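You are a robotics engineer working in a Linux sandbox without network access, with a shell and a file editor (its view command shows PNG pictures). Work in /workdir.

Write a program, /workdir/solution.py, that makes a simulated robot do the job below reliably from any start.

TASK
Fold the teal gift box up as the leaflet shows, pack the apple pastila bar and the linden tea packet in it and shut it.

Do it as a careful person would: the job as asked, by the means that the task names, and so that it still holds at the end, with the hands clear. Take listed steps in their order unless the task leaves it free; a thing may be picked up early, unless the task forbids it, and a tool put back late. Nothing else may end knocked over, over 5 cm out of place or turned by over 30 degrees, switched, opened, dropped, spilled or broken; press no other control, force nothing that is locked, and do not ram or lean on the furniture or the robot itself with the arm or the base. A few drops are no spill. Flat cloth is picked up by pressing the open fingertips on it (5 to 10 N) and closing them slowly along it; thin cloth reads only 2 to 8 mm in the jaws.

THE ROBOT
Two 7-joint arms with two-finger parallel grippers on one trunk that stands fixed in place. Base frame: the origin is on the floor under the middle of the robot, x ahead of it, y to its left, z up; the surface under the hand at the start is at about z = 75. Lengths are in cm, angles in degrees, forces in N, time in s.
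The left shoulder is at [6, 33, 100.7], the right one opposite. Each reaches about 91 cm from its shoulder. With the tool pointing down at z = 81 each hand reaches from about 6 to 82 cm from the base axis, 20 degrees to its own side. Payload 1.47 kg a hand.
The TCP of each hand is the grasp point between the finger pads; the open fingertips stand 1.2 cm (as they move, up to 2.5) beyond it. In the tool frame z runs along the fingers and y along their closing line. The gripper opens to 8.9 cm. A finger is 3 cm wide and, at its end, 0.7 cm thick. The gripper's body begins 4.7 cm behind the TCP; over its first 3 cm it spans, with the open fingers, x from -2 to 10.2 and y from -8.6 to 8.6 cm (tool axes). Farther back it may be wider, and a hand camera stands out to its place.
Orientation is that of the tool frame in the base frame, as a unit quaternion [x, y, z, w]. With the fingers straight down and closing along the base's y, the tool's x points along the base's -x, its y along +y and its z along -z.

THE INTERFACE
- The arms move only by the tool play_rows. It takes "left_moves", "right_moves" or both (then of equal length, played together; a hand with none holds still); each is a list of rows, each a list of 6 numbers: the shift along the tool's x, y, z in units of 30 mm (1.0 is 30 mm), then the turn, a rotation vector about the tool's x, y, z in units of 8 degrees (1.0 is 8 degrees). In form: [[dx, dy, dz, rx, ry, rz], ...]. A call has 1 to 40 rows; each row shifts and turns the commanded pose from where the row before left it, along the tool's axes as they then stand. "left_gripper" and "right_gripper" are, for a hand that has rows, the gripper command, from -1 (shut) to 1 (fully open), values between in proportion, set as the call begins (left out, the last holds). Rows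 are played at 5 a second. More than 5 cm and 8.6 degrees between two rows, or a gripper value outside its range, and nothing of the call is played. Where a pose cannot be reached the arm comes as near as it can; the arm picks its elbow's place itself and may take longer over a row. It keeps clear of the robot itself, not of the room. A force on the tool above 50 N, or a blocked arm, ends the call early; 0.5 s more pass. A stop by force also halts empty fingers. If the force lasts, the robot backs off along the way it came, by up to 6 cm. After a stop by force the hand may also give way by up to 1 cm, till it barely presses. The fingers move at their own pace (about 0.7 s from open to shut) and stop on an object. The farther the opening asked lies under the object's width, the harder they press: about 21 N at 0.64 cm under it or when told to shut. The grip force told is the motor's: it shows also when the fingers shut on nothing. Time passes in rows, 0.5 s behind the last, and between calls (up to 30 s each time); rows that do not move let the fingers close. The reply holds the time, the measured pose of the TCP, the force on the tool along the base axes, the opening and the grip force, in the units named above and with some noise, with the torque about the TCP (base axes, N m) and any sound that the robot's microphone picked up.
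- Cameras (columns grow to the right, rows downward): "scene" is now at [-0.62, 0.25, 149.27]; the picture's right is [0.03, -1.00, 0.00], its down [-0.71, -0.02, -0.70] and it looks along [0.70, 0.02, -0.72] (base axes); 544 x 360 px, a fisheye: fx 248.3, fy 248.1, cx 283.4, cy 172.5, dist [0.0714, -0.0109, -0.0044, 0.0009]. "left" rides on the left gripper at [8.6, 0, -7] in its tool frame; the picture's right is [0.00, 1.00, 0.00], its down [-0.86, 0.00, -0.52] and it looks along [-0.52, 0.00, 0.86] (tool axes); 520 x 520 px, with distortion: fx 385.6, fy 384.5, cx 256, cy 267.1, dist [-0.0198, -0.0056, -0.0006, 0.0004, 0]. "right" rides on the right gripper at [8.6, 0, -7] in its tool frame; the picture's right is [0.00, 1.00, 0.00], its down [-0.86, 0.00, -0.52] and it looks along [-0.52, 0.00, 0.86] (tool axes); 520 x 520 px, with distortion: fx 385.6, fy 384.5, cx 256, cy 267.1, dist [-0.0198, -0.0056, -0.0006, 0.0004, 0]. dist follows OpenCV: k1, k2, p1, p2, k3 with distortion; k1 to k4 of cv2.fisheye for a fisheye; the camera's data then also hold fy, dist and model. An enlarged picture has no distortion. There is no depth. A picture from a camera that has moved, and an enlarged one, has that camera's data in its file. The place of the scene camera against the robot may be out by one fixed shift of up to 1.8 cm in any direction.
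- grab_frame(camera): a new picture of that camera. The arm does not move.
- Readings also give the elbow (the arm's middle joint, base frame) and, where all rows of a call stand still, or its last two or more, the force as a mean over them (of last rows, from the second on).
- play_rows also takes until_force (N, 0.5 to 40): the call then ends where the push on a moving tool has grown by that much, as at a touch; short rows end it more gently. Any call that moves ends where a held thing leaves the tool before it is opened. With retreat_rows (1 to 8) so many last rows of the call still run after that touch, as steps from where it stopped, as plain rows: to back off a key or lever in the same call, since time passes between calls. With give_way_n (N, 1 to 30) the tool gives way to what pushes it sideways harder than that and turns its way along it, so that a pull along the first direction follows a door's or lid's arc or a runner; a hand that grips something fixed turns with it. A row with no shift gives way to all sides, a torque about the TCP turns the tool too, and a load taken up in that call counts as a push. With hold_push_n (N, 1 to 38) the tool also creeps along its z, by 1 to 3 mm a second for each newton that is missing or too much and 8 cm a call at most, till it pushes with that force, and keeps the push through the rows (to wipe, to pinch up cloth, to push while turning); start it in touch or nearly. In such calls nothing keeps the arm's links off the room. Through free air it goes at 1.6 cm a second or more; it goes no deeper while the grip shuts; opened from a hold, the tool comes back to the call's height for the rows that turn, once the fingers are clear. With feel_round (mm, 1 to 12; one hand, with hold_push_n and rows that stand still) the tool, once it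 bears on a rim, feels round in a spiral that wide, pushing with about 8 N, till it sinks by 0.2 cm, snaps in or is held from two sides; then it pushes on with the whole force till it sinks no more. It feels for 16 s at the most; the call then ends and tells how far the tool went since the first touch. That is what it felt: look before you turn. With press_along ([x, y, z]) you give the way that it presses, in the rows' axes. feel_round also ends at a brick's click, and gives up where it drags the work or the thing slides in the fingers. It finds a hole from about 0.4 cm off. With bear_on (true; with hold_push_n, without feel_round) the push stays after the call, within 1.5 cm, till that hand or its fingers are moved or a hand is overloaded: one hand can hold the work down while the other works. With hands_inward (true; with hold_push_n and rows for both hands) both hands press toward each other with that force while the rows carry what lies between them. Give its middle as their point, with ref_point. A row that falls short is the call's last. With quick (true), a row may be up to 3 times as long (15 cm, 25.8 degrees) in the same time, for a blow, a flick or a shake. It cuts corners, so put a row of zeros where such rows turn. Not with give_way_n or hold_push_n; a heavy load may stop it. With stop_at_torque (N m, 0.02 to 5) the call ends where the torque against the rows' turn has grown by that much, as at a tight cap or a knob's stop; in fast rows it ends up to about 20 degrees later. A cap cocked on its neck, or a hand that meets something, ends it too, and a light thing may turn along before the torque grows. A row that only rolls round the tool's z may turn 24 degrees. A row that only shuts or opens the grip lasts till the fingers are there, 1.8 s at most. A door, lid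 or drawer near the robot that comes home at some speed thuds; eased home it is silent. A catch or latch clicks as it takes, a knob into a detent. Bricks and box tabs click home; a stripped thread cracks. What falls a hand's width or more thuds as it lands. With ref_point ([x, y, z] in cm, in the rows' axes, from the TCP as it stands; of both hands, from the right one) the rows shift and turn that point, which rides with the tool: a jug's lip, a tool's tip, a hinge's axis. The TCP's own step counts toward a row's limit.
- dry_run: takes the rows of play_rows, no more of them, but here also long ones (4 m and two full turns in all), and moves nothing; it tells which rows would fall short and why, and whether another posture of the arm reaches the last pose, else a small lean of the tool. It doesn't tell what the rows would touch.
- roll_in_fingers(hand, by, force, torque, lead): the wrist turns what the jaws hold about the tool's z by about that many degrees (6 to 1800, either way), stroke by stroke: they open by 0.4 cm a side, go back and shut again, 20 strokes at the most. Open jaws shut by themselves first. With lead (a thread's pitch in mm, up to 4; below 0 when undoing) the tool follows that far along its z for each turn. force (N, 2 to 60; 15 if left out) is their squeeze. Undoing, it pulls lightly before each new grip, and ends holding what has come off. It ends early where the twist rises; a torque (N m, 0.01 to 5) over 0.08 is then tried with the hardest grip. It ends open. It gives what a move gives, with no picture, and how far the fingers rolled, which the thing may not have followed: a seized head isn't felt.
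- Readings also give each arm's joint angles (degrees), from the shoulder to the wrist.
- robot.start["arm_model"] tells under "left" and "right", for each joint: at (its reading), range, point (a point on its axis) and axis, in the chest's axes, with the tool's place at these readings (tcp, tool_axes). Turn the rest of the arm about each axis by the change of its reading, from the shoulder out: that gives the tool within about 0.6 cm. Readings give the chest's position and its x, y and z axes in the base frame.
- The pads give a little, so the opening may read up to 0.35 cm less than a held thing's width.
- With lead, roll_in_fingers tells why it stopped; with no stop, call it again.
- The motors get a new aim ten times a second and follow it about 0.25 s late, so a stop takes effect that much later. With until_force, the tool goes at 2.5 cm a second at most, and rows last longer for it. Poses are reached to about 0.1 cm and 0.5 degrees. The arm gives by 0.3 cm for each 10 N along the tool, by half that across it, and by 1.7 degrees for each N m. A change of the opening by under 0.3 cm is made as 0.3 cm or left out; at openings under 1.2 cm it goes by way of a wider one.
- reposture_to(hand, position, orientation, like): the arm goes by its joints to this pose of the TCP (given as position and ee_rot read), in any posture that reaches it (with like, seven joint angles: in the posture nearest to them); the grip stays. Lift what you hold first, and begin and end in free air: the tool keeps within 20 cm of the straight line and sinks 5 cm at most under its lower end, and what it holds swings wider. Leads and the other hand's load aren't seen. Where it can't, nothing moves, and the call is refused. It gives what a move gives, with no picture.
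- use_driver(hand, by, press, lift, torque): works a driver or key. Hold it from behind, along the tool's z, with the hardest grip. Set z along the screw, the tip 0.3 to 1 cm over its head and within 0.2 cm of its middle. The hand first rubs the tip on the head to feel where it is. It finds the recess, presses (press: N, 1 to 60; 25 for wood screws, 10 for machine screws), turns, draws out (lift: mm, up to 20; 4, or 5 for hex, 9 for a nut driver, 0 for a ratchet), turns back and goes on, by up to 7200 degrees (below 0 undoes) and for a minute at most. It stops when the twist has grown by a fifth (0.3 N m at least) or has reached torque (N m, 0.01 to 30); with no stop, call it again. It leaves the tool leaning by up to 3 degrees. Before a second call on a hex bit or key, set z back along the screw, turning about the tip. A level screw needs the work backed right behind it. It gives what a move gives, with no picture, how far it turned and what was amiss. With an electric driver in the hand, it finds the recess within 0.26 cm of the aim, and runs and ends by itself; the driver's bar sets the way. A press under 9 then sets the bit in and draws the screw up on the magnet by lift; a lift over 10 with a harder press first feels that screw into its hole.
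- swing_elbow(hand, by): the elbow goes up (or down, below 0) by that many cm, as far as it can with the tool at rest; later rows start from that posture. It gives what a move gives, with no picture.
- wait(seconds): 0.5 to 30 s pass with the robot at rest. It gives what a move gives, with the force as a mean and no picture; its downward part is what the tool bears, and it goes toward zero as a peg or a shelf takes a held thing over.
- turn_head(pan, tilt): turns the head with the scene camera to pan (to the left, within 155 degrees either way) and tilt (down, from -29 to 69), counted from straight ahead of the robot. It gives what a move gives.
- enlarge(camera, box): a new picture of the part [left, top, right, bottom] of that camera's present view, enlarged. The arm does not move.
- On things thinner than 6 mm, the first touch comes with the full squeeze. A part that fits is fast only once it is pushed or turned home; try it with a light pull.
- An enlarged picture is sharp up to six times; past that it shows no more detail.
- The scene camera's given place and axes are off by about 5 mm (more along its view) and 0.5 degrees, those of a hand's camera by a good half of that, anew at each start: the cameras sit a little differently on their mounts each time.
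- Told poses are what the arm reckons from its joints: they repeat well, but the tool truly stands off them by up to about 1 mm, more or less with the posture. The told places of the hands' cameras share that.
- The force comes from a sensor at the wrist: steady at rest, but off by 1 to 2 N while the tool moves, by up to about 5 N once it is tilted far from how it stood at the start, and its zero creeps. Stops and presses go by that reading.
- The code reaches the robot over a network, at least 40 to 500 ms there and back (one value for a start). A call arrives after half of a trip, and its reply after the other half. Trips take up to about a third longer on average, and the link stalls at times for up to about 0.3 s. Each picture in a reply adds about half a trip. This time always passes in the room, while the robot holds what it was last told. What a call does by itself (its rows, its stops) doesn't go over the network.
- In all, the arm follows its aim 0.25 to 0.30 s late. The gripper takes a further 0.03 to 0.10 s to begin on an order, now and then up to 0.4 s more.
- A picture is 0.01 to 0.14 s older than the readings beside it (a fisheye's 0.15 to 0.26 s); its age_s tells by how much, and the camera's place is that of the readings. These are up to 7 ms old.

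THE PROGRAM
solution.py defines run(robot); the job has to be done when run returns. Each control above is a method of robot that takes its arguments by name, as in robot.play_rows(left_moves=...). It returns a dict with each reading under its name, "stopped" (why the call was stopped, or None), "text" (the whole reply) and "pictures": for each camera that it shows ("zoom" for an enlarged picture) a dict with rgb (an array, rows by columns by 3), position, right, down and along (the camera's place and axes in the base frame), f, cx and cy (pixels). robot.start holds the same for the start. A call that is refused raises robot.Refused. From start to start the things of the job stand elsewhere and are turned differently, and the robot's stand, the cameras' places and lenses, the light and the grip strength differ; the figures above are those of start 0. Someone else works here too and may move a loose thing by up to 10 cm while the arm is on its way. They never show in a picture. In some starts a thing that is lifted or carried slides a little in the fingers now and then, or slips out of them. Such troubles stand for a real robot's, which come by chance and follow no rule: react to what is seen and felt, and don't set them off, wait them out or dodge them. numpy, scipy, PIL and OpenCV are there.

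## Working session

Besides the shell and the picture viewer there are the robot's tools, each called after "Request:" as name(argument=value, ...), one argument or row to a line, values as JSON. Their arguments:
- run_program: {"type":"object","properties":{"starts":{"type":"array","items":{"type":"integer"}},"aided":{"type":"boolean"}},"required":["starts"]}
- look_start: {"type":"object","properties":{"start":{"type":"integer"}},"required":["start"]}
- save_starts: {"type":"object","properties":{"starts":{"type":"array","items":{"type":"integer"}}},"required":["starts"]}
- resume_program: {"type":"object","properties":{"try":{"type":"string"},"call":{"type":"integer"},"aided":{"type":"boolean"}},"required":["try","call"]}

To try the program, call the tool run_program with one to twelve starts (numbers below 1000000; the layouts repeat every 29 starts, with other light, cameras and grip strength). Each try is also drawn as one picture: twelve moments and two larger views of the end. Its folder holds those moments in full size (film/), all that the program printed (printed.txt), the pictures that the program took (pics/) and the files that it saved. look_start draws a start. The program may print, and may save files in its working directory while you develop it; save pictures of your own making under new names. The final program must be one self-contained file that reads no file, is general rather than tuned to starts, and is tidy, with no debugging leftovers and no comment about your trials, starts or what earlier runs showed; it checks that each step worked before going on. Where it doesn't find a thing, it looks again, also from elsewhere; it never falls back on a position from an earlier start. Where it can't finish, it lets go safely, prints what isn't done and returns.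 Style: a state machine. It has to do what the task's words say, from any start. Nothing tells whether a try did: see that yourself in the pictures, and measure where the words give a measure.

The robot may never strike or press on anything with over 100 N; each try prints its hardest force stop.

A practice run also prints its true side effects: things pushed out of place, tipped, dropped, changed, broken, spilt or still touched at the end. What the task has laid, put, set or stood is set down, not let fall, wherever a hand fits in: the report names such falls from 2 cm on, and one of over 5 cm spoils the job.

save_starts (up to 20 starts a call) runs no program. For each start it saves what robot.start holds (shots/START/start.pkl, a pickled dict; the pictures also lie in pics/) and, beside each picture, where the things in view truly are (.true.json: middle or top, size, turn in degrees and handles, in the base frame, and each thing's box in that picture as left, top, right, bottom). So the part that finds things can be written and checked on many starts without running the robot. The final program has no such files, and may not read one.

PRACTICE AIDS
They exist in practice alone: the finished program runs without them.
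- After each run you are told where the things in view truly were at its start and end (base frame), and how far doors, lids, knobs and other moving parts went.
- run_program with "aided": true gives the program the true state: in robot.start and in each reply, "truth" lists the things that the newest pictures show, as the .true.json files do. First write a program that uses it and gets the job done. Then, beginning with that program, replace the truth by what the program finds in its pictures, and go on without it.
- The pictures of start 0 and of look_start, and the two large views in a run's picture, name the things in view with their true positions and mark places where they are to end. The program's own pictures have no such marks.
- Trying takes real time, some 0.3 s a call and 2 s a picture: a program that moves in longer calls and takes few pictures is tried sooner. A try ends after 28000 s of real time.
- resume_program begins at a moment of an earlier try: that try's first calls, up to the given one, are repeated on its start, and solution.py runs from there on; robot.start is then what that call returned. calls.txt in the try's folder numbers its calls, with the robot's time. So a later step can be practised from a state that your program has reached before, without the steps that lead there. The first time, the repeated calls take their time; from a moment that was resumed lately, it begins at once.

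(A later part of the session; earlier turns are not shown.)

View /workdir/runs/106_start27/film.png

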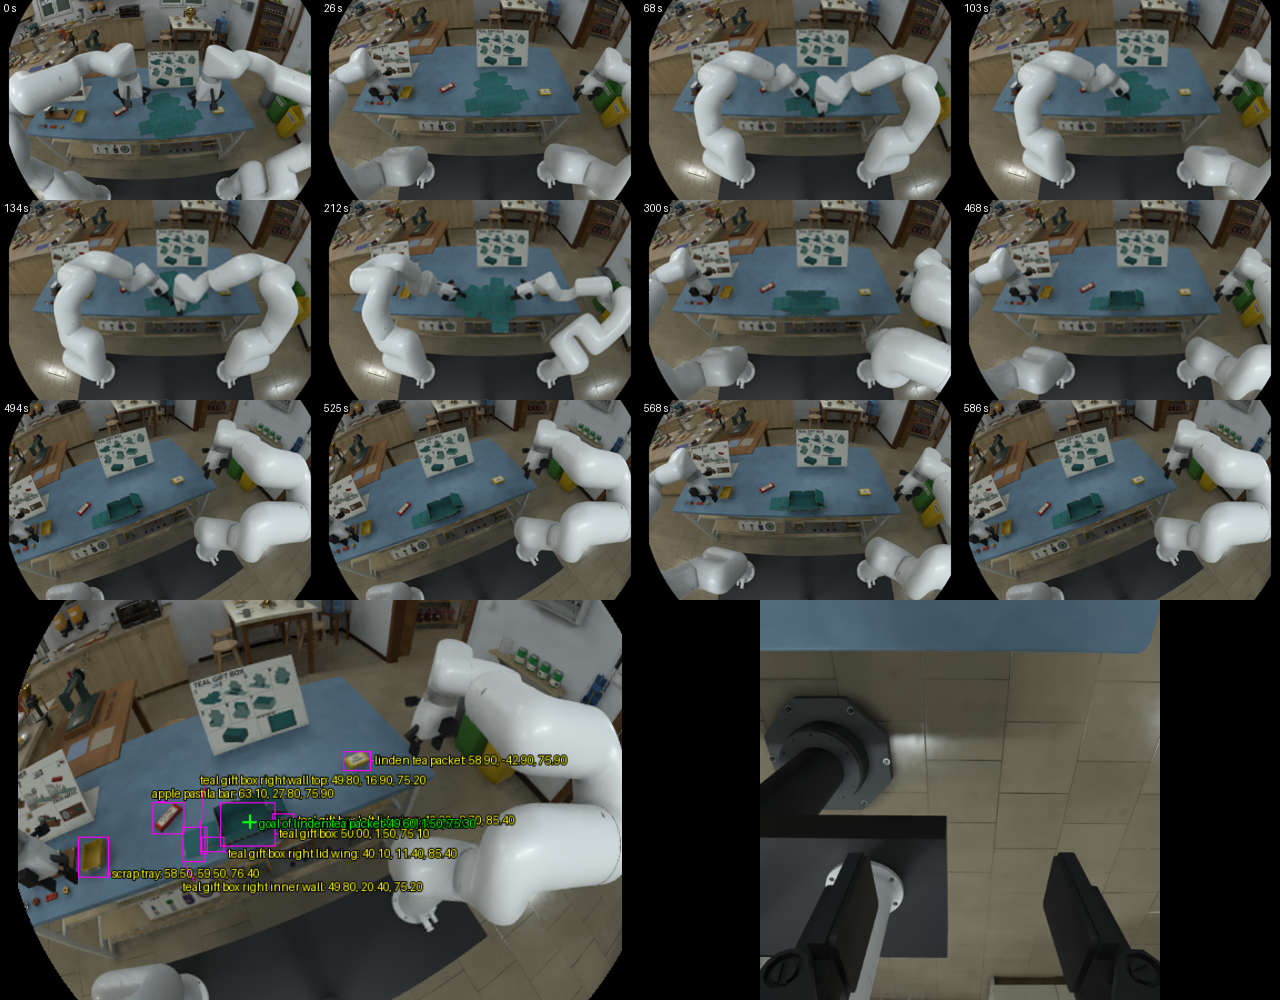

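```bash
cd /workdir; ls; ls dev; wc -l src/*.py; cat dev/shim.py
```

```text
dev
pics
runs
shots
solution.py
src
start0
__pycache__
barx.py
geo.py
inj.py
k
kin.py
lib.py
lint.py
mont.py
ortho.py
ov.py
p
post.py
prim.py
relook.py
shim.py
sol_dev.py
solution_076.py
solution_106.py
src_072
src_082
src_084
src_093
src_100
src_106
steps.py
sub.py
top.py
vis.py
   88 src/a_base.py
   95 src/b_model.py
  243 src/c_vision.py
  205 src/d_arms.py
  158 src/e_eyes.py
  110 src/f_poses.py
  203 src/g_bench.py
  588 src/h_job.py
 1690 total
"""dev wrapper: logs truth, numbers calls, pickles the job at each state"""
import glob,pickle,sys,os,time
SRC=''.join(open(f).read() for f in sorted(glob.glob('/workdir/src/?_*.py')))
exec(compile(SRC,'main.py','exec'))
np.set_printoptions(precision=2,suppress=True,linewidth=220)
NAMES={'front':'front wall','back':'back wall','lid':'lid','tuck':'tuck flap'}
for s_,n_ in((1,'right'),(-1,'left')):
    for k_,v_ in(('front ear','front ear'),('back ear','back ear'),('outer','outer wall'),('top','wall top'),('inner','inner wall'),('wing','lid wing')): NAMES[k_,s_]=n_+' '+v_
def short(k): return {'floor':'tilt','front':'F','back':'B','lid':'lid','tuck':'T'}[k] if isinstance(k,str) else ('R' if k[1]>0 else 'L')+''.join(w[0] for w in k[0].split())
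class Proxy:
    def __init__(s,robot,n=0):
        s.r=robot; s.n=n; s.Refused=robot.Refused; s.truth={}; s.seen=[]; s.pics=[]
        s.start=dict(robot.start)
        if 'arm_model' not in s.start: s.start['arm_model']=pickle.load(open('/workdir/shots/5/start.pkl','rb'))['arm_model']
        s.note(s.start)
    def note(s,r):
        T=r.get('truth') or []
        if r.get('pictures'):
            s.seen=[t['name'].replace('teal gift box ','') for t in T]; s.truth.update(zip(s.seen,T))
        if r.get('stopped') and 'as was asked' not in r['text']: print(f'[{s.n} stop: {r["stopped"][11:70] if "left the tool" not in r["stopped"] else "left tool"}]',end=' ')
        for l in r['text'].split('\n'):
            if 'out of reach' in l: print(f'[{s.n} {l[:16]}{l[56:150]}]',end=' ')
        if r.get('heard'): print(f'[{s.n} heard {r["heard"]}]',end=' ')
    def __getattr__(s,k):
        def f(**a):
            s.n+=1; r=getattr(s.r,k)(**a); s.note(r); s.last=r; return r
        return f
    def state(s):
        if 'teal gift box' not in s.seen: return None
        b=s.truth['teal gift box']; c=np.array(b['centre'][:2]); yaw=b['yaw']; A=[(0,0)]; P=[c]
        for n,l in {'front wall':(0,-5.4),'back wall':(0,5.4),'right outer wall':(8.83,0),'left outer wall':(-8.83,0)}.items():
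            if n in s.seen: A.append(l); P.append(s.truth[n]['pivot'][:2])
        if len(A)>2:
            A=np.array(A,float); P=np.array(P); a=A-A.mean(0); p=P-P.mean(0)
            y2=np.degrees(np.arctan2((a[:,0]*p[:,1]-a[:,1]*p[:,0]).sum(),(a*p).sum())); yaw+=np.clip(wrap(y2-yaw),-.5,.5)
            c=P.mean(0)-spin(UP,yaw)[:2,:2]@A.mean(0)
        return {'x':c[0],'y':c[1],'yaw':yaw,'tilt':b['tilt'],**{k:s.truth[n]['now'] for k,n in NAMES.items() if n in s.seen}}
class Stop(Exception): pass
_estimate=Eyes.estimate
def estimate(s,guess,folds,slack=8):
    px=s.arms.robot; st,ag,v=r=_estimate(s,guess,folds,slack)
    if not isinstance(px,Proxy): return r
    T=px.state(); Dev.looks.append((px.n,dict(px.last['pictures']['zoom']),dict(guess),(folds,slack),dict(st),T))
    if T:
        e=spin(UP,T['yaw'])[:2,:2].T@[st['x']-T['x'],st['y']-T['y']]; ey=wrap(st['yaw']-T['yaw'])
        out=[f"{short(k)}{st[k]:.0f}/{T[k]:.0f}" for k in NAMES if k in T and (abs(st[k]-T[k])>(3.5 if k in folds else 14))]
        if T['tilt']>1 or st['floor']: out.append(f"tilt{st['floor']:.1f}/{T['tilt']}")
        if np.abs(e).max()>.28 or abs(ey)>.9: out.append(f"e{e[0]:.2f},{e[1]:.2f},{ey:.1f}")
        if apart(st,guess)>1: out.append(f"moved{apart(st,guess):.1f}")
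        if out or ag<.6: print(f"<{px.n} a{ag:.2f}",*out,end='> ')
    else: print(f"<{px.n} a{ag:.2f}",*[f"{short(k)}{st[k]:.0f}" for k in folds],end='> ')
    return r
Eyes.estimate=estimate
class Dev(Job):
    stop=None; looks=[]; extra=[]; cheat=False
    def enter(s,state):
        px=s.arms.robot; s.arms.robot=None; s.arms.reading={k:v for k,v in s.arms.reading.items() if k not in('pictures','truth')}
        pickle.dump((state,px.n,s.__dict__),open(f'job_{px.n:03d}_{state}.pkl','wb')); s.arms.robot=px
        print(f'\n#{px.n} {state} F{s.box["front"]:.0f} B{s.box["back"]:.0f} L{s.box["lid"]:.0f}:',end=' ',flush=True)
        if state==s.stop: raise Stop
        return super().enter(state)
    def look(s,folds=None,slack=8):
        v=super().look(folds,slack)
        for k,a in (folds or {}).items():
            if k[0]=='back ear' and a==89: s.eyes.from_hand(HAND[k[1]]); Dev.extra.append((s.arms.robot.n,'ear',k,s.arms.robot.last['pictures'][HAND[k[1]]],s.arms.pose(HAND[k[1]]),dict(s.box)))
        return v
    def true_packet(s,p):
        px=s.arms.robot
        for n in px.seen:
            if p.name==n: return px.truth[n]
    def slide_in_fingers(s,hand):
        d=super().slide_in_fingers(hand); p=s.held[hand]; t=s.true_packet(p); pos,ax=s.arms.pose(hand)
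        Dev.extra.append((s.arms.robot.n,'hand',p.name,s.arms.robot.last['pictures'][hand],(pos,ax),dict(s.box),t))
        print(f'slide {d:.2f}',*([((np.array(t['centre'])-pos)@ax).round(2),t.get('tilt')] if t else []),end=' '); return d
    def lies_in_box(s,p):
        r=super().lies_in_box(p); t=s.true_packet(p)
        print(f'{p.colour} at',s.in_box(p.place).round(1),*(['true',s.in_box(np.array(t['centre'])).round(1),t.get('tilt')] if t else []),r,end=' '); return r
    def check_grip(s,hand,least,most,thing):
        if thing[:6]=='folded': print(f"w{s.arms.width(hand)}",end=' ')
        super().check_grip(hand,least,most,thing)
    def peek(s,tag='',hands=()):
        rims=np.concatenate(outlines(s.box)); s.eyes.zoom((rims.min(0)+rims.max(0))/2,25); T=s.arms.robot.state()
        if T:
            e=spin(UP,T['yaw'])[:2,:2].T@[T['x']-s.box['x'],T['y']-s.box['y']]
            print(f"({tag} d{e[0]:.1f},{e[1]:.1f},{wrap(T['yaw']-s.box['yaw']):.0f}",*[f"{short(k)}{T[k]:.0f}" for k in [*NAMES] if k in T and abs(T[k])>1.5 and (len(s.locked)<2 or k in('lid','tuck',('wing',1),('wing',-1)))],f"t{T['tilt']}"*(T['tilt']>0),*[f"{h[0]}{s.force(h).round(0)}" for h in hands],end=') ')
def dev_run(robot,resume=None,stop=None,cls=Dev,cheat=False):
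    open('main.py','w').write(SRC); t0=time.time(); cls.stop=stop; cls.cheat=cheat
    px=Proxy(robot); job=cls(px); state='survey'
    if resume:
        class U(pickle.Unpickler):
            def find_class(s,m,n): return globals()[n] if n in('Arms','Eyes','Chain','View','Packet') else super().find_class(m,n)
        state,px.n,job.__dict__=U(open(glob.glob('/workdir/runs/'+resume)[0],'rb')).load(); job.arms.robot=px
    try: job.run(state)
    except Stop: pass
    finally: pickle.dump(Dev.looks,open('looks.pkl','wb')); pickle.dump(Dev.extra,open('extra.pkl','wb')); print(f'real {time.time()-t0:.0f}s')
    return job
def dev_job(robot,resume,n,cls=Dev):
    px=Proxy(robot); job=cls(px)
    class U(pickle.Unpickler):
        def find_class(s,m,n): return globals()[n] if n in('Arms','Eyes','Chain','View','Packet') else super().find_class(m,n)
    _,_,job.__dict__=U(open(glob.glob('/workdir/runs/'+resume)[0],'rb')).load(); job.arms.robot=px; px.n=n
    job.arms.call('wait',seconds=.5); job.arms.aim={h:job.arms.pose(h) for h in SIDE}
    job.peek('start'); T=px.state(); job.box.update({k:v for k,v in T.items() if k!='tilt'}); return job
```

```bash
cd /workdir; cat src/h_job.py
```

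```text
# ---------------------------------------------------------------- the job

State = namedtuple("State", "doing tries resume unsure")
ANY_ANGLE = range(0, 101, 5)
FRONT_LOOSE = {"front": ANY_ANGLE}
BACK_LOOSE = {"front": range(60, 101, 5), "back": ANY_ANGLE, "lid": range(-45, 6, 5)}
LID_LOOSE = {"lid": range(-45, 96, 5), "tuck": ANY_ANGLE, ("wing", 1): 103, ("wing", -1): 103}
WINGS_LOOSE = {**LID_LOOSE, ("wing", 1): ANY_ANGLE, ("wing", -1): ANY_ANGLE}

# For each state: what it does, how often it is tried, the state to go on from after trouble in it,
# and the folds that such trouble leaves at unknown angles.
STATES = {
    "survey": State("finding the box", 4, "survey", {}),
    "make_room": State("making room round the box", 8, "make_room", {}),
    "raise_front": State("raising the front wall", 5, "raise_front", FRONT_LOOSE),
    "crease_front": State("creasing the front wall", 4, "raise_front", FRONT_LOOSE),
    "raise_back": State("raising the back wall", 4, "raise_back", BACK_LOOSE),
    "crease_back": State("creasing the back wall", 4, "raise_back", BACK_LOOSE),
    "fold_ears": State("folding the ears in", 5, "fold_ears", {"front": range(60, 101, 5)}),
    "lock_sides": State("rolling the side walls over into their slots", 5, "lock_sides",
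                        {(panel, s): ANY_ANGLE for panel in ("outer", "top", "inner") for s in HAND}),
    "pack": State("packing the tea and the bar", 10, "pack", {}),
    "crease_wings": State("creasing the lid's wings", 4, "crease_wings", WINGS_LOOSE),
    "shut_lid": State("shutting the lid", 3, "crease_wings", LID_LOOSE),
    "press_lid": State("pressing the lid home", 4, "press_lid", LID_LOOSE),
}


class Job(Workbench):
    """The state machine. Each state does one step, checks it, and gives the state that follows."""

    def __init__(self, robot):
        super().__init__(robot)
        self.tea = Packet("linden tea packet", "yellow", (8.5, 5.2, 1.8))
        self.bar = Packet("apple pastila bar", "red", (11.0, 4.0, 1.8))
        self.table_edge = None
        self.side = 1  # the lid first swings to the robot's left (1) or right (-1)
        self.walls_up, self.eared, self.locked, self.packed = False, [], [], []
        self.broken_off, self.failures = None, Counter()

    def run(self, state="survey"):
        while state:
            try:
                state = self.enter(state)
            except self.troubles as trouble:
                state = self.break_off(state, trouble)

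    def enter(self, state):
        return getattr(self, state)()

    def break_off(self, state, trouble):
        """Lets go after trouble, and gives up a step that has been tried too often."""
        if state != "recover":
            self.broken_off = state
        step = STATES[self.broken_off]
        print(f"Trouble in {step.doing}: {trouble}.")
        self.let_go()
        self.failures[step.doing] += 1
        if self.failures[step.doing] < step.tries:
            return "survey" if self.broken_off == "survey" else "recover"
        undone = [other.doing for other in STATES.values()]
        print("Not done: " + ", ".join(undone[undone.index(step.doing):]) + ".")
        return None

    def recover(self):
        """Looks at the box afresh, and sees that no packet has come into the way."""
        step = STATES[self.broken_off]
        self.box["floor"] = 0
        state, share, _ = self.eyes.estimate(self.box, step.unsure)
        if share > 0.55:
            self.eyes.box = state
        else:
            self.eyes.find_box(step.unsure)
        if len(self.locked) < 2:
            self.clear_packets()
        return step.resume

    @property
    def carrier(self):
        """The hand that takes the box by its front wall."""
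        return HAND[-self.side]

    @property
    def helper(self):
        return HAND[self.side]

    def way_aside(self):
        """Back from the leaflet, then round till the lid points to the helper's side."""
        x = max(44, self.table_edge + 9.5)
        return (x, self.box["y"], self.box["yaw"]), (x, -8 * self.side, 90 - 90 * self.side)

    def last_stop(self):
        """Between the arms, with the lid toward the robot."""
        return max(50, self.table_edge + 8), 0, 90

    def stands_at(self, stop):
        return apart(self.box, dict(zip(("x", "y", "yaw"), stop))) < 4

    # -------- getting ready

    def survey(self):
        self.arms.travel({hand: parked(hand, self.box) for hand in SIDE}, FULL_WIDTH)
        self.eyes.find_box({})
        self.eyes.calibrate(LEFT if self.box["y"] > 0 else RIGHT)
        self.table_edge = self.eyes.find_table_edge()
        return "make_room"

    def make_room(self):
        self.clear_packets()
        return "raise_front"

    def clear_packets(self):
        """Moves each packet that the box or a hand would sweep over to a free place."""
        if not self.walls_up:
            self.side = 1 if cos_sin(self.box["yaw"])[0] > 0 else -1
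        for packet in (self.tea, self.bar):
            self.eyes.seek_packet(packet)
            plan, top = self.eyes.map_table()
            room = self.clearance(plan, packet)
            if room[tuple(plan.cells(packet.place)[::-1])] < 1:
                self.move_packet(packet, self.free_place(plan, top, room > 3, packet))

    def clearance(self, plan, packet):
        """For each cell of a plan, the gap between a packet there and all that has yet to be swept over."""
        unswept = np.ones(plan.points.shape[:2], np.uint8)
        first = [self.box, *([] if self.walls_up else glide(self.box, *self.way_aside()))]
        second = glide(first[-1], self.last_stop())
        for state in first:
            for outline in outlines(state):
                cv2.fillConvexPoly(unswept, plan.cells(outline), 0)
        for state in second:
            cv2.circle(unswept, plan.cells(box_frame(state)[0]).tolist(), 23, 0, -1)
        for state, lane in ((first[-1], 41 * EY), (second[-1], 35 * EX), (second[-1], -35 * EX)):
            origin, axes = box_frame(state)
            cv2.line(unswept, plan.cells(origin).tolist(), plan.cells(origin + axes @ lane).tolist(), 0, 7)
        return cv2.distanceTransform(unswept, cv2.DIST_L2, 5) - packet.radius

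    def free_place(self, plan, top, aside, packet):
        """The nearest place for a packet that is aside, on bare table and within easy reach."""
        cv2.circle(top, plan.cells(packet.place).tolist(), int(packet.radius) + 3, 1, -1)
        bare = cv2.distanceTransform(top, cv2.DIST_L2, 5) > packet.radius + 2
        shoulder = self.arms.chains[LEFT if packet.place[1] > 0 else RIGHT].points[0]
        free = aside & bare & (np.abs(np.linalg.norm((plan.points - shoulder)[..., :2], axis=2) - 50) < 15)
        if not free.any():
            raise Failed(f"there is no free place for the {packet.name}")
        return min(plan.points[free], key=lambda point: np.linalg.norm(point - packet.place))

    def move_packet(self, packet, goal):
        hand = self.pick(packet)
        self.arms.play({hand: [shifted(self.arms.aim[hand], goal - packet.place)]}, step=2.5, still=1, carrying=True)
        self.check_packet(hand)
        self.lower(hand, 0)
        self.leave_packet(hand)
        packet.place = goal
        self.park(hand)

    # -------- the front and back walls

    def raise_front(self):
        """One hand holds the floor down; the other lifts the front wall by its edge and grips it."""
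        side, hand = self.side, self.carrier
        x, camera = -2.5 * side, side * EX
        self.look()
        if cos_sin(self.box["yaw"])[1] > -0.3:
            spot, facing, leans = (x, 0.5, 1.3), camera, [(0, 45), (-30 * side, 45)]
        else:
            spot, facing, leans = (-6 * side, 1.5, 1.3), EY, [(-30 * side, 14), (-40 * side, 0), (-50 * side, 0)]
        lean = self.reachable(self.helper, leans, lambda lean: posed(spot, leaning(lean, facing)))
        hold = posed(spot, leaning(lean, facing))
        self.travel(self.helper, shifted(hold, 6 * UP), 0)
        self.look()
        self.hold_down(self.helper, hold, 35)
        self.look()

        lean = self.reachable(hand, (0, 15, 30, 40), lambda lean: by_front_edge(x, lean, camera))
        by_edge = partial(by_front_edge, x, lean, camera)
        for _ in range(3):
            if self.box["front"] < 16:
                self.lift_edge(hand, by_edge)
                self.look({"front": range(0, 46, 3)})
        angle = self.box["front"]
        if angle < 16:
            raise Failed("the front wall's edge does not come up")

        self.travel(hand, by_edge(angle, -2, gap=1), 3.5)
        self.move(hand, by_edge(angle, 1.3, gap=0.8), step=1.5)
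        self.move(hand, *[by_edge(a, np.interp(a, (20, 60), (1.3, 0.9))) for a in np.linspace(angle, 88, 10)], step=0.5)
        grip = on_front_wall(x, 90, -side * lean, camera)
        self.move(hand, shifted(grip, 1.4 * EY), step=0.5, still=1)
        self.move(hand, grip, width=0, step=0.3, still=4)
        self.check_grip(hand, THINNEST, 0.8, "front wall")
        self.withdraw(self.helper, 10)
        self.park(self.helper)
        self.arms.shift(hand, 0.04 * self.force(hand)[2] * UP)
        self.look({"front": 90})
        return "crease_front"

    def lift_edge(self, hand, by_edge):
        """Presses a pad against the front wall's edge, drags that up by friction, and lets it go."""
        push, width = 20, 6
        self.travel(hand, by_edge(drop=-4, gap=0.8, width=width), width)
        self.move(hand, by_edge(drop=-0.2, gap=0.8, width=width), step=2, still=2)
        self.feel(hand, -UP, 4, 0.2, "the table")
        stages = np.linspace(self.box["front"], 46, 4)
        for start, end in zip(stages, stages[1:]):
            self.feel(hand, EY, push, 0.4, "the edge of the front wall")
            arc = [FRONT_HEIGHT * (ray(-EY, a) - ray(-EY, start)) for a in np.linspace(start, end, 11)[1:]]
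            self.move(hand, *[shifted(self.aim(hand), step) for step in arc], still=2)
            if -self.force(hand)[1] < 3:
                break
            push *= 0.8
        self.move(hand, shifted(self.aim(hand), -1.5 * EY), by_edge(drop=-4.6, gap=1, width=width), step=1, still=1)

    def crease_front(self):
        """Draws the blank aside and folds its front wall far over, so that it springs back to nearly upright."""
        hand = self.carrier
        self.carry_box(hand, *self.way_aside())
        self.look({"front": 90})
        self.roll(hand, FRONT_HINGE, EX, -64)
        self.arms.wait(10)
        self.roll(hand, FRONT_HINGE, EX, 72)
        self.release(hand, 4, 6)
        self.look({"front": 80, ("front ear", 1): -8, ("front ear", -1): -8})
        if self.box["front"] < 68:
            raise Failed("the front wall does not stay up")
        return "raise_back"

    def raise_back(self):
        """Tips the blank to get a finger under its far end, and swings that up."""
        hand, holder, camera = self.helper, self.carrier, self.side * EX
        rest, lying = self.box["front"], self.box["back"] < 30

        def scoop(y, z):
            return by_pad((0, y, z), EY, 52, camera, 6)

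        def swing(radius, angle):
            return scoop(*(BACK_HINGE + radius * ray(EY, angle))[1:])

        self.take_front_wall(holder, 0, 0, camera, 90)
        if not self.stands_at(self.way_aside()[-1]):
            self.carry_box(holder, *self.way_aside())
            self.look()
        self.travel(hand, scoop(34, 5), 6)
        angle = self.tip_blank(holder, rest - 38) if self.box["back"] < 10 else 90
        if lying:
            self.move(hand, scoop(32, 1), scoop(25, 1), step=1.5)
        self.roll(holder, FRONT_HINGE, EX, angle - rest, still=2)
        self.box.update(floor=0, front=rest)
        self.release(holder, 4, 5)
        hold = posed((0, -1.7, 1.4), leaning((0, -16), -EY))
        self.travel(holder, backed(shifted(hold, EY), 9), 2.5)
        self.reach(holder, "front wall", shifted(hold, EY))
        self.hold_down(holder, hold, 22)
        if lying:
            self.move(hand, *sweep(swing, (19.3, 0), (19.3, 96), (19.3, 45)), swing(28, 40), step=2)
            self.box["back"] = 40
        self.eyes.doubts = {"back": 2, "lid": 2}
        self.look({"back": range(0, 91, 4), "front": rest, "lid": self.box["lid"]})
        if self.box["back"] < 25:
            raise Failed("the back wall did not come up")
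        return "crease_back"

    def tip_blank(self, hand, angle):
        """Turns the front wall outward till its crease has lifted the blank's far end; tells the wall's angle."""
        turned_to = 90
        for _ in range(5):
            self.roll(hand, FRONT_HINGE, EX, turned_to - angle, still=2)
            self.box["floor"] = 6
            self.look({"floor": range(15), "front": angle + 8}, 4)
            if 3.5 < self.box["floor"] < 7.5:
                return angle
            turned_to, angle = angle, angle + self.box["floor"] - 5.5
        raise Failed("the blank does not tip")

    def crease_back(self):
        """Pushes the back wall far over with shut fingers, while the other hand holds the floor."""
        hand, holder, rest = self.helper, self.carrier, self.box["back"] + self.box["lid"] * 0.7
        push = partial(behind_back_wall, camera=self.side * EX)
        self.arms.grip([hand], 0)
        self.move(hand, push(28, rest - 6, 65), push(20, rest - 6, 65), step=2)
        self.move(hand, *sweep(push, (20, rest - 6, 65), (20, 82, 60), (4.8, 84, 50), (4.8, 128, 47)), step=1.5)
        self.move(hand, *sweep(push, (4.8, 128, 47), (4.8, 155, 45)), step=0.15)
        self.arms.wait(10)
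        self.move(hand, *sweep(push, (4.8, 155, 45), (4.8, 70, 48)), step=1.5)
        self.move(hand, push(15, 15, 55), push(22, 22, 45))
        self.park(hand)
        self.withdraw(holder, 12)
        self.box.update(back=78, lid=-25)
        self.look({"back": range(40, 91, 4), "lid": range(-45, 1, 5), "front": self.box["front"],
                   ("back ear", 1): -8, ("back ear", -1): -8})
        if self.box["back"] < 65:
            raise Failed("the back wall does not stay up")
        self.walls_up = True
        return "fold_ears"

    def centre_box(self):
        """Brings the box to its last stop, unless it stands there."""
        if self.stands_at(self.last_stop()):
            return
        hand, front = self.carrier, self.box["front"]
        self.take_front_wall(hand, 0, 0, self.side * EX, height=5.4 if self.packed else 3.9)
        self.carry_box(hand, self.last_stop())
        self.release(hand, 4, 8)
        self.park(hand)
        loose = {} if self.locked else {"front": front, "back": self.box["back"]}
        self.look({**loose, "lid": self.box["lid"]}, 5)

    # -------- the ears and the side walls

    def hold_by_front(self, side, angle=None):
        """The hand of one side holds the box by that end of its front wall."""
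        self.take_front_wall(HAND[side], 4.5 * side, 18 * side, side * EX, angle)

    def fold_ears(self):
        """One hand holds the box; the other pushes the two ears of its own side in."""
        side = -self.side if self.eared else self.side
        hand, holder = HAND[side], HAND[-side]
        ears = {-1: ("front ear", side), 1: ("back ear", side)}
        self.centre_box()
        rest = self.box["front"]
        self.hold_by_front(-side, 88)
        self.arms.shift(holder, -0.6 * UP)
        for end in ears:
            push = [by_ear(side, end, *spot) for spot in
                    ((3.2, -1, 48), (2.2, 1, 48), (0.4, 3, 44), (-1.8, 3.6, 30), (-3, 3.1, 27))]
            self.travel(hand, by_ear(side, end, 9, -3, 48, 8), 0)
            self.move(hand, by_ear(side, end, 8, -3, 48), by_ear(side, end, 3.5, -3, 48), step=2)
            self.move(hand, *push, step=1)
            self.arms.wait(3)
            self.move(hand, by_ear(side, end, -1.8, 3.6, 27), by_ear(side, end, 0.5, 3.2, 40),
                      by_ear(side, end, 4, 3, 48), by_ear(side, end, 7, 3, 48, 6), step=1.5)
        self.arms.shift(hand, 5 * UP)
        self.release(holder, 3, 8)
        view = self.look({"front": rest, "back": self.box["back"], **dict.fromkeys(ears.values(), 89)})
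        if any(agreement(view, {**self.box, ears[-1]: angle}, [ears[-1]]) > 0.6 for angle in range(-15, 46, 10)):
            raise Failed("an ear still sticks out")
        self.eared.append(side)
        return "fold_ears" if len(self.eared) < 2 else "lock_sides"

    def lock_sides(self):
        """One hand holds the box; the other folds the double wall of its own side and locks it."""
        side = self.side if self.locked else -self.side
        self.centre_box()
        self.travel(HAND[side], posed((20 * side, 0, 12), leaning((20 * side, 0), -EY)))
        if self.locked:
            self.hold_by_front(-side)
        else:
            self.take_card(HAND[-side], posed((-8.5 * side, 0.3, 2.9), leaning((0, 0), -EY)), 3, "ears")
            self.look({"front": self.box["front"]})
        self.bend_side(side)
        self.roll_side_in(side)
        self.click_side(side)
        self.locked.append(side)
        self.arms.clicks, self.eyes.doubts = 0, {}
        self.box.update({("outer", side): 89, ("top", side): 93, ("inner", side): 87})
        if len(self.locked) == 2:
            self.park(LEFT, RIGHT)
        self.box.update(front=89, back=89)
        self.look({"lid": self.box["lid"]}, 2)
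        return "lock_sides" if len(self.locked) < 2 else "pack"

    def bend_side(self, side):
        """Tips the box to get a finger under a side wall, swings that up and bends its top over."""
        hand, holder, out = HAND[side], HAND[-side], side * EX

        def scoop(point):
            return by_pad(point, out, 52, -EY, SCOOP_WIDTH)

        self.roll(holder, -SIDE_X * out, -side * EY, 8, still=2)
        self.travel(hand, scoop(25 * out + 4 * UP), SCOOP_WIDTH)
        self.move(hand, scoop(25 * out + UP), scoop(19.3 * out + UP), step=1.5)
        self.roll(holder, -SIDE_X * out, -side * EY, -8)
        self.move(hand, *[scoop(SIDE_X * out + HALF_CARD * UP + 10.5 * ray(out, a)) for a in np.linspace(5, 90, 14)],
                  step=1.5)
        self.move(hand, *[scoop(8.5 * out + 6.95 * UP + 4.2 * ray(out, a)) for a in np.linspace(90, 165, 11)], step=1)
        self.move(hand, *[scoop(x * out + z * UP) for x, z in ((7, 10), (12, 10.5), (21, 10))], step=2)

    def roll_side_in(self, side):
        """Rolls a side wall over its ears with the jaws astride it, squeezes it and drags its tabs down."""
        hand, out = HAND[side], side * EX

        def astride(x, z, lean, width=3.5):
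            axes = leaning(lean * out, -EY)
            return posed(x * out + z * UP, axes, pad_tip(axes, out, width))

        self.move(hand, astride(21, 5, 52), width=3.5, still=2)
        self.move(hand, astride(17, 4.6, 52), astride(12, 5.3, 52), step=1.5)
        self.move(hand, astride(10, 5.6, 52), astride(9.2, 5.6, 45), astride(9.1, 5.5, 28), astride(9.1, 5.3, 12),
                  step=0.4, turn=3, still=2)
        if not self.locked:
            self.square_walls(HAND[-side])
        self.move(hand, astride(9.1, 5, 0), astride(9.1, 2.8, 0), astride(9.05, 1, 0), step=0.4, turn=3, still=2)
        self.release(HAND[-side], 3, 8)
        for width in (2.4, 1.5, 0):
            self.move(hand, astride(9.05, 1, 0, max(width, 1)), width=width, step=0.3, still=4)
        self.check_grip(hand, 0.7, 1.3, "folded side wall")
        self.arms.press(hand, 30)
        self.arms.shift(hand, 0.03 * (self.force(hand)[2] - 10) * UP)
        self.release(hand, 3, 7)

    def square_walls(self, hand):
        """Drags the clamped ears down, which draws the front and back walls upright."""
        for _ in range(8):
            self.arms.shift(hand, -min(0.9, self.where(hand)[2] - 0.7) * UP)
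            if self.where(hand)[2] < 1 or self.force(hand)[2] > 38:
                break
        self.arms.shift(hand, 0.05 * (self.force(hand)[2] - 8) * UP)

    def click_side(self, side):
        """Presses on top of a side wall, till both its tabs have clicked into their slots."""
        hand = HAND[side]
        for y in (0, 2.8, -2.8):
            pose = posed((8.3 * side, y, 7), leaning((0, 0), -EY))
            self.move(hand, shifted(pose, UP), width=0, still=3)
            self.move(hand, pose)
            self.arms.press(hand, 36, 12)
            self.withdraw(hand, 4)
            if self.arms.clicks >= 2:
                return
        raise Failed("the side wall's tabs did not click in")

    # -------- packing

    def pack(self):
        """Lays the tea across the floor, or the bar along the box on top of it.

        A packet that has fallen into the box is laid afresh; if that fails, it may stay where it lies well.
        """
        packet = self.bar if self.packed else self.tea
        level = 2 * HALF_CARD + sum(other.size[2] for other in self.packed)
        self.look()
        self.centre_box()
        self.eyes.seek_packet(packet)
        if not (packet.fell_in and self.lies_in_box(packet)):
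            if np.all(np.abs(self.in_box(packet.place)[:2]) < (SIDE_X, WALL_Y)):
                packet.place, packet.fell_in = packet.place + level * UP, True
            self.lay_in_box(self.pick(packet), packet, level)
        self.packed.append(packet)
        return "pack" if len(self.packed) < 2 else "crease_wings"

    def lies_in_box(self, packet):
        """Whether a packet lies in the box and leaves room for the lid's flaps."""
        x, y, _ = self.in_box(packet.corners(*packet.place, packet.yaw)).T
        return np.abs(x).max() < 6.25 and -4.9 < y.min() and y.max() < 5.9

    def lay_in_box(self, hand, packet, level):
        side = SIDE[hand]
        axes = leaning((0, 0), -EY if packet is self.tea else side * EX)
        middle = np.array([0, 0.2, 0])

        def holding(point):
            return posed(point, axes, fingertip(packet.size[1]))

        if abs(self.where(hand)[0]) > 16:
            self.travel(hand, holding((20 * side, 0, 2.5)), carrying=True)
            self.look()
        self.move(hand, shifted(self.aim(hand), (OVER_WALLS - self.where(hand)[2]) * UP), carrying=True)
        self.travel(hand, holding(middle + OVER_WALLS * UP), still=2, carrying=True)
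        self.check_packet(hand)
        self.move(hand, holding(middle + OVER_WALLS * UP - self.slide_in_fingers(hand) * axes[:, 0]), carrying=True)
        if packet is self.bar:
            error = self.eyes.off_middle(packet, self.look(), OVER_WALLS - 0.55) or 0
            self.move(hand, shifted(self.aim(hand), -error * EX), carrying=True)
        if not self.lower(hand, level):
            raise Failed(f"the {packet.name} did not go down into the box")
        still_held = self.holds_packet(hand)
        self.leave_packet(hand)
        packet.place = self.in_base((middle + level * UP, axes))[0]
        seen = self.eyes.find_packet(packet, self.eyes.from_hand(hand), packet.place, 14)
        self.park(hand)
        error = self.eyes.off_middle(packet, self.look(), level)
        if error is not None:
            packet.place += (error - self.in_box(packet.place)[0]) * box_frame(self.box)[1][:, 0]
        if not (self.lies_in_box(packet) if seen else still_held):
            raise Failed(f"the {packet.name} does not lie well in the box")

    def slide_in_fingers(self, hand):
        """How far the middle of a packet lies from the fingers that hold it, toward the hand's camera."""
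        packet, (position, axes) = self.held[hand], self.arms.pose(hand)
        centre = position + axes @ fingertip(packet.size[1]) - 0.55 * UP
        found = match_packet(self.eyes.from_hand(hand), self.box, packet, centre, 10)
        return 0 if found is None else (found[:2] - centre[:2]) @ axes[:2, 0]

    # -------- the lid

    @property
    def lid(self):
        """The lid's angle, counted from level and wide open."""
        return self.box["back"] + self.box["lid"]

    def crease_wings(self):
        """The hands take turns to hold the lid and to crease a wing; the left one then holds the lid up."""
        self.look({"lid": self.box["lid"]})
        self.centre_box()
        grip = on_lid_corner if self.box["tuck"] < 20 else partial(on_tuck_end, fold=self.box["tuck"])
        self.take_card(LEFT, grip(self.lid), 4, "lid")
        if self.lid > 90:
            self.bend_lid_back(grip)
        lid = self.lid
        self.crease_wing(-1, lid)
        self.release(LEFT, 4, 8)
        self.crease_wing(1, lid)
        self.unpinch(-1, lid)
        self.move(LEFT, *sweep(partial(wing_pinch, 1), (lid, 4.8, 0.45, 0.6), (112, 4.8, 0.45, 0.6)), still=2)
        self.look({"lid": 109 - self.box["back"]}, 2)
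        return "shut_lid"

    def bend_lid_back(self, grip):
        """Bends a half-shut lid far back, so that it springs open, as it has to for shutting it with care."""
        hold = posed((-8.4, -3.5, 7.2), leaning((-35, 0), -EY))
        self.travel(RIGHT, backed(hold, 9), 0)
        self.hold_down(RIGHT, hold, 18)
        self.move(LEFT, *sweep(grip, self.lid, 30, 65), step=1.5, still=2)
        self.withdraw(RIGHT, 10)
        self.look({"lid": 65 - self.box["back"]}, 3)

    def crease_wing(self, side, lid):
        """Grips a wing and bends it up, then pushes it over and pinches it flat on the lid."""
        hand, fold = HAND[side], self.box["wing", side]
        grip, pinch = partial(wing_grip, side, lid), partial(wing_pinch, side, lid)
        if fold < 50:
            self.take_card(hand, grip(fold), 5, "lid's wing")
            self.move(hand, *sweep(grip, fold, 100), still=2)
            self.move(hand, *sweep(grip, 100, 58), still=1)
            self.release(hand, 3, 7)
        self.travel(hand, shifted(pinch(17), 6 * ray(EY, lid)), PINCH_WIDTH)
        self.move(hand, pinch(14, 2.5), step=2)
        self.move(hand, pinch(10, 2.5), pinch(7.5), pinch(4.8), step=0.7, still=1)
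        self.move(hand, pinch(4.8, 0.45, 0.6), width=0, step=0.7, still=3)
        self.check_grip(hand, 0.5, 1.2, "folded wing")
        self.box["wing", side] = 172

    def unpinch(self, side, lid):
        self.move(HAND[side], wing_pinch(side, lid, 5.2), width=PINCH_WIDTH, step=0.7, still=2)
        self.move(HAND[side], wing_pinch(side, lid, 20), step=1.5)
        self.box["wing", side] = 103

    def shut_lid(self):
        """Creases the tuck flap, and keeps it folded while the lid comes down."""
        lid = self.lid
        above = shifted(behind_tuck(lid, -35, 4), 5 * UP)
        self.move(RIGHT, wing_pinch(-1, lid, 20, width=0), width=0)
        self.travel(RIGHT, shifted(above, -14 * EX))
        self.move(RIGHT, above, behind_tuck(lid, -35, 4))
        self.move(RIGHT, *[behind_tuck(lid, a, 3.8) for a in np.linspace(-20, 120, 17)], step=1, still=2)
        self.move(RIGHT, *[behind_tuck(lid, a, 4.2) for a in np.linspace(120, 30, 9)], step=1.5)
        self.move(RIGHT, backed(astride_tuck(lid, 122), 5), step=1.5)
        self.arms.grip([RIGHT], SADDLE_WIDTH)
        self.move(RIGHT, astride_tuck(lid, 110), step=0.6, still=2)

        self.unpinch(1, lid)
        self.travel(LEFT, shifted(backstop(3), 16 * EX + 3 * UP), 0)
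        self.move(LEFT, backstop(3))
        self.move(LEFT, backstop(0), step=1)
        self.move(RIGHT, astride_tuck(lid, 122), step=0.6, still=2)
        self.move(RIGHT, *[astride_tuck(a, 122) for a in np.linspace(lid, 157, 13)], step=0.6, turn=4, still=1)
        self.move(RIGHT, *[astride_tuck(157 + 6 * t, 122, 35 * t) for t in np.linspace(0, 1, 6)], step=0.6, turn=6)
        self.move(RIGHT, *[astride_tuck(163 + 17 * t, 122, 35 + 30 * t) for t in np.linspace(0, 1, 6)],
                  step=0.5, turn=6, still=3)
        self.arms.shift(RIGHT, 4 * UP)
        self.move(LEFT, backstop(3), shifted(backstop(3), 16 * EX + 6 * UP))
        self.park(LEFT, RIGHT)
        self.box.update({("wing", 1): 95, ("wing", -1): 95, "tuck": 80, "lid": 85})
        self.look({"lid": range(40, 96, 5)})
        if self.lid < 160:
            raise Failed("the lid's flaps did not go into the box")
        return "press_lid"

    def press_lid(self):
        if self.lid < 160:
            return "crease_wings"
        self.travel(RIGHT, posed((0, -3.5, 12), leaning((-10, 0), -EX)), 0)
        self.move(RIGHT, shifted(self.aim(RIGHT), -3 * UP), step=1, still=1)
        self.arms.press(RIGHT, 15, 15)
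        self.withdraw(RIGHT, 8)
        self.park(RIGHT)
        self.box.update(tuck=90, lid=90)
        self.look({"lid": range(40, 96, 5)})
        if self.lid < 172:
            raise Failed("the lid does not stay shut")
        print("The box is folded, packed and shut.")
        return None


def run(robot):
    Job(robot).run()
```

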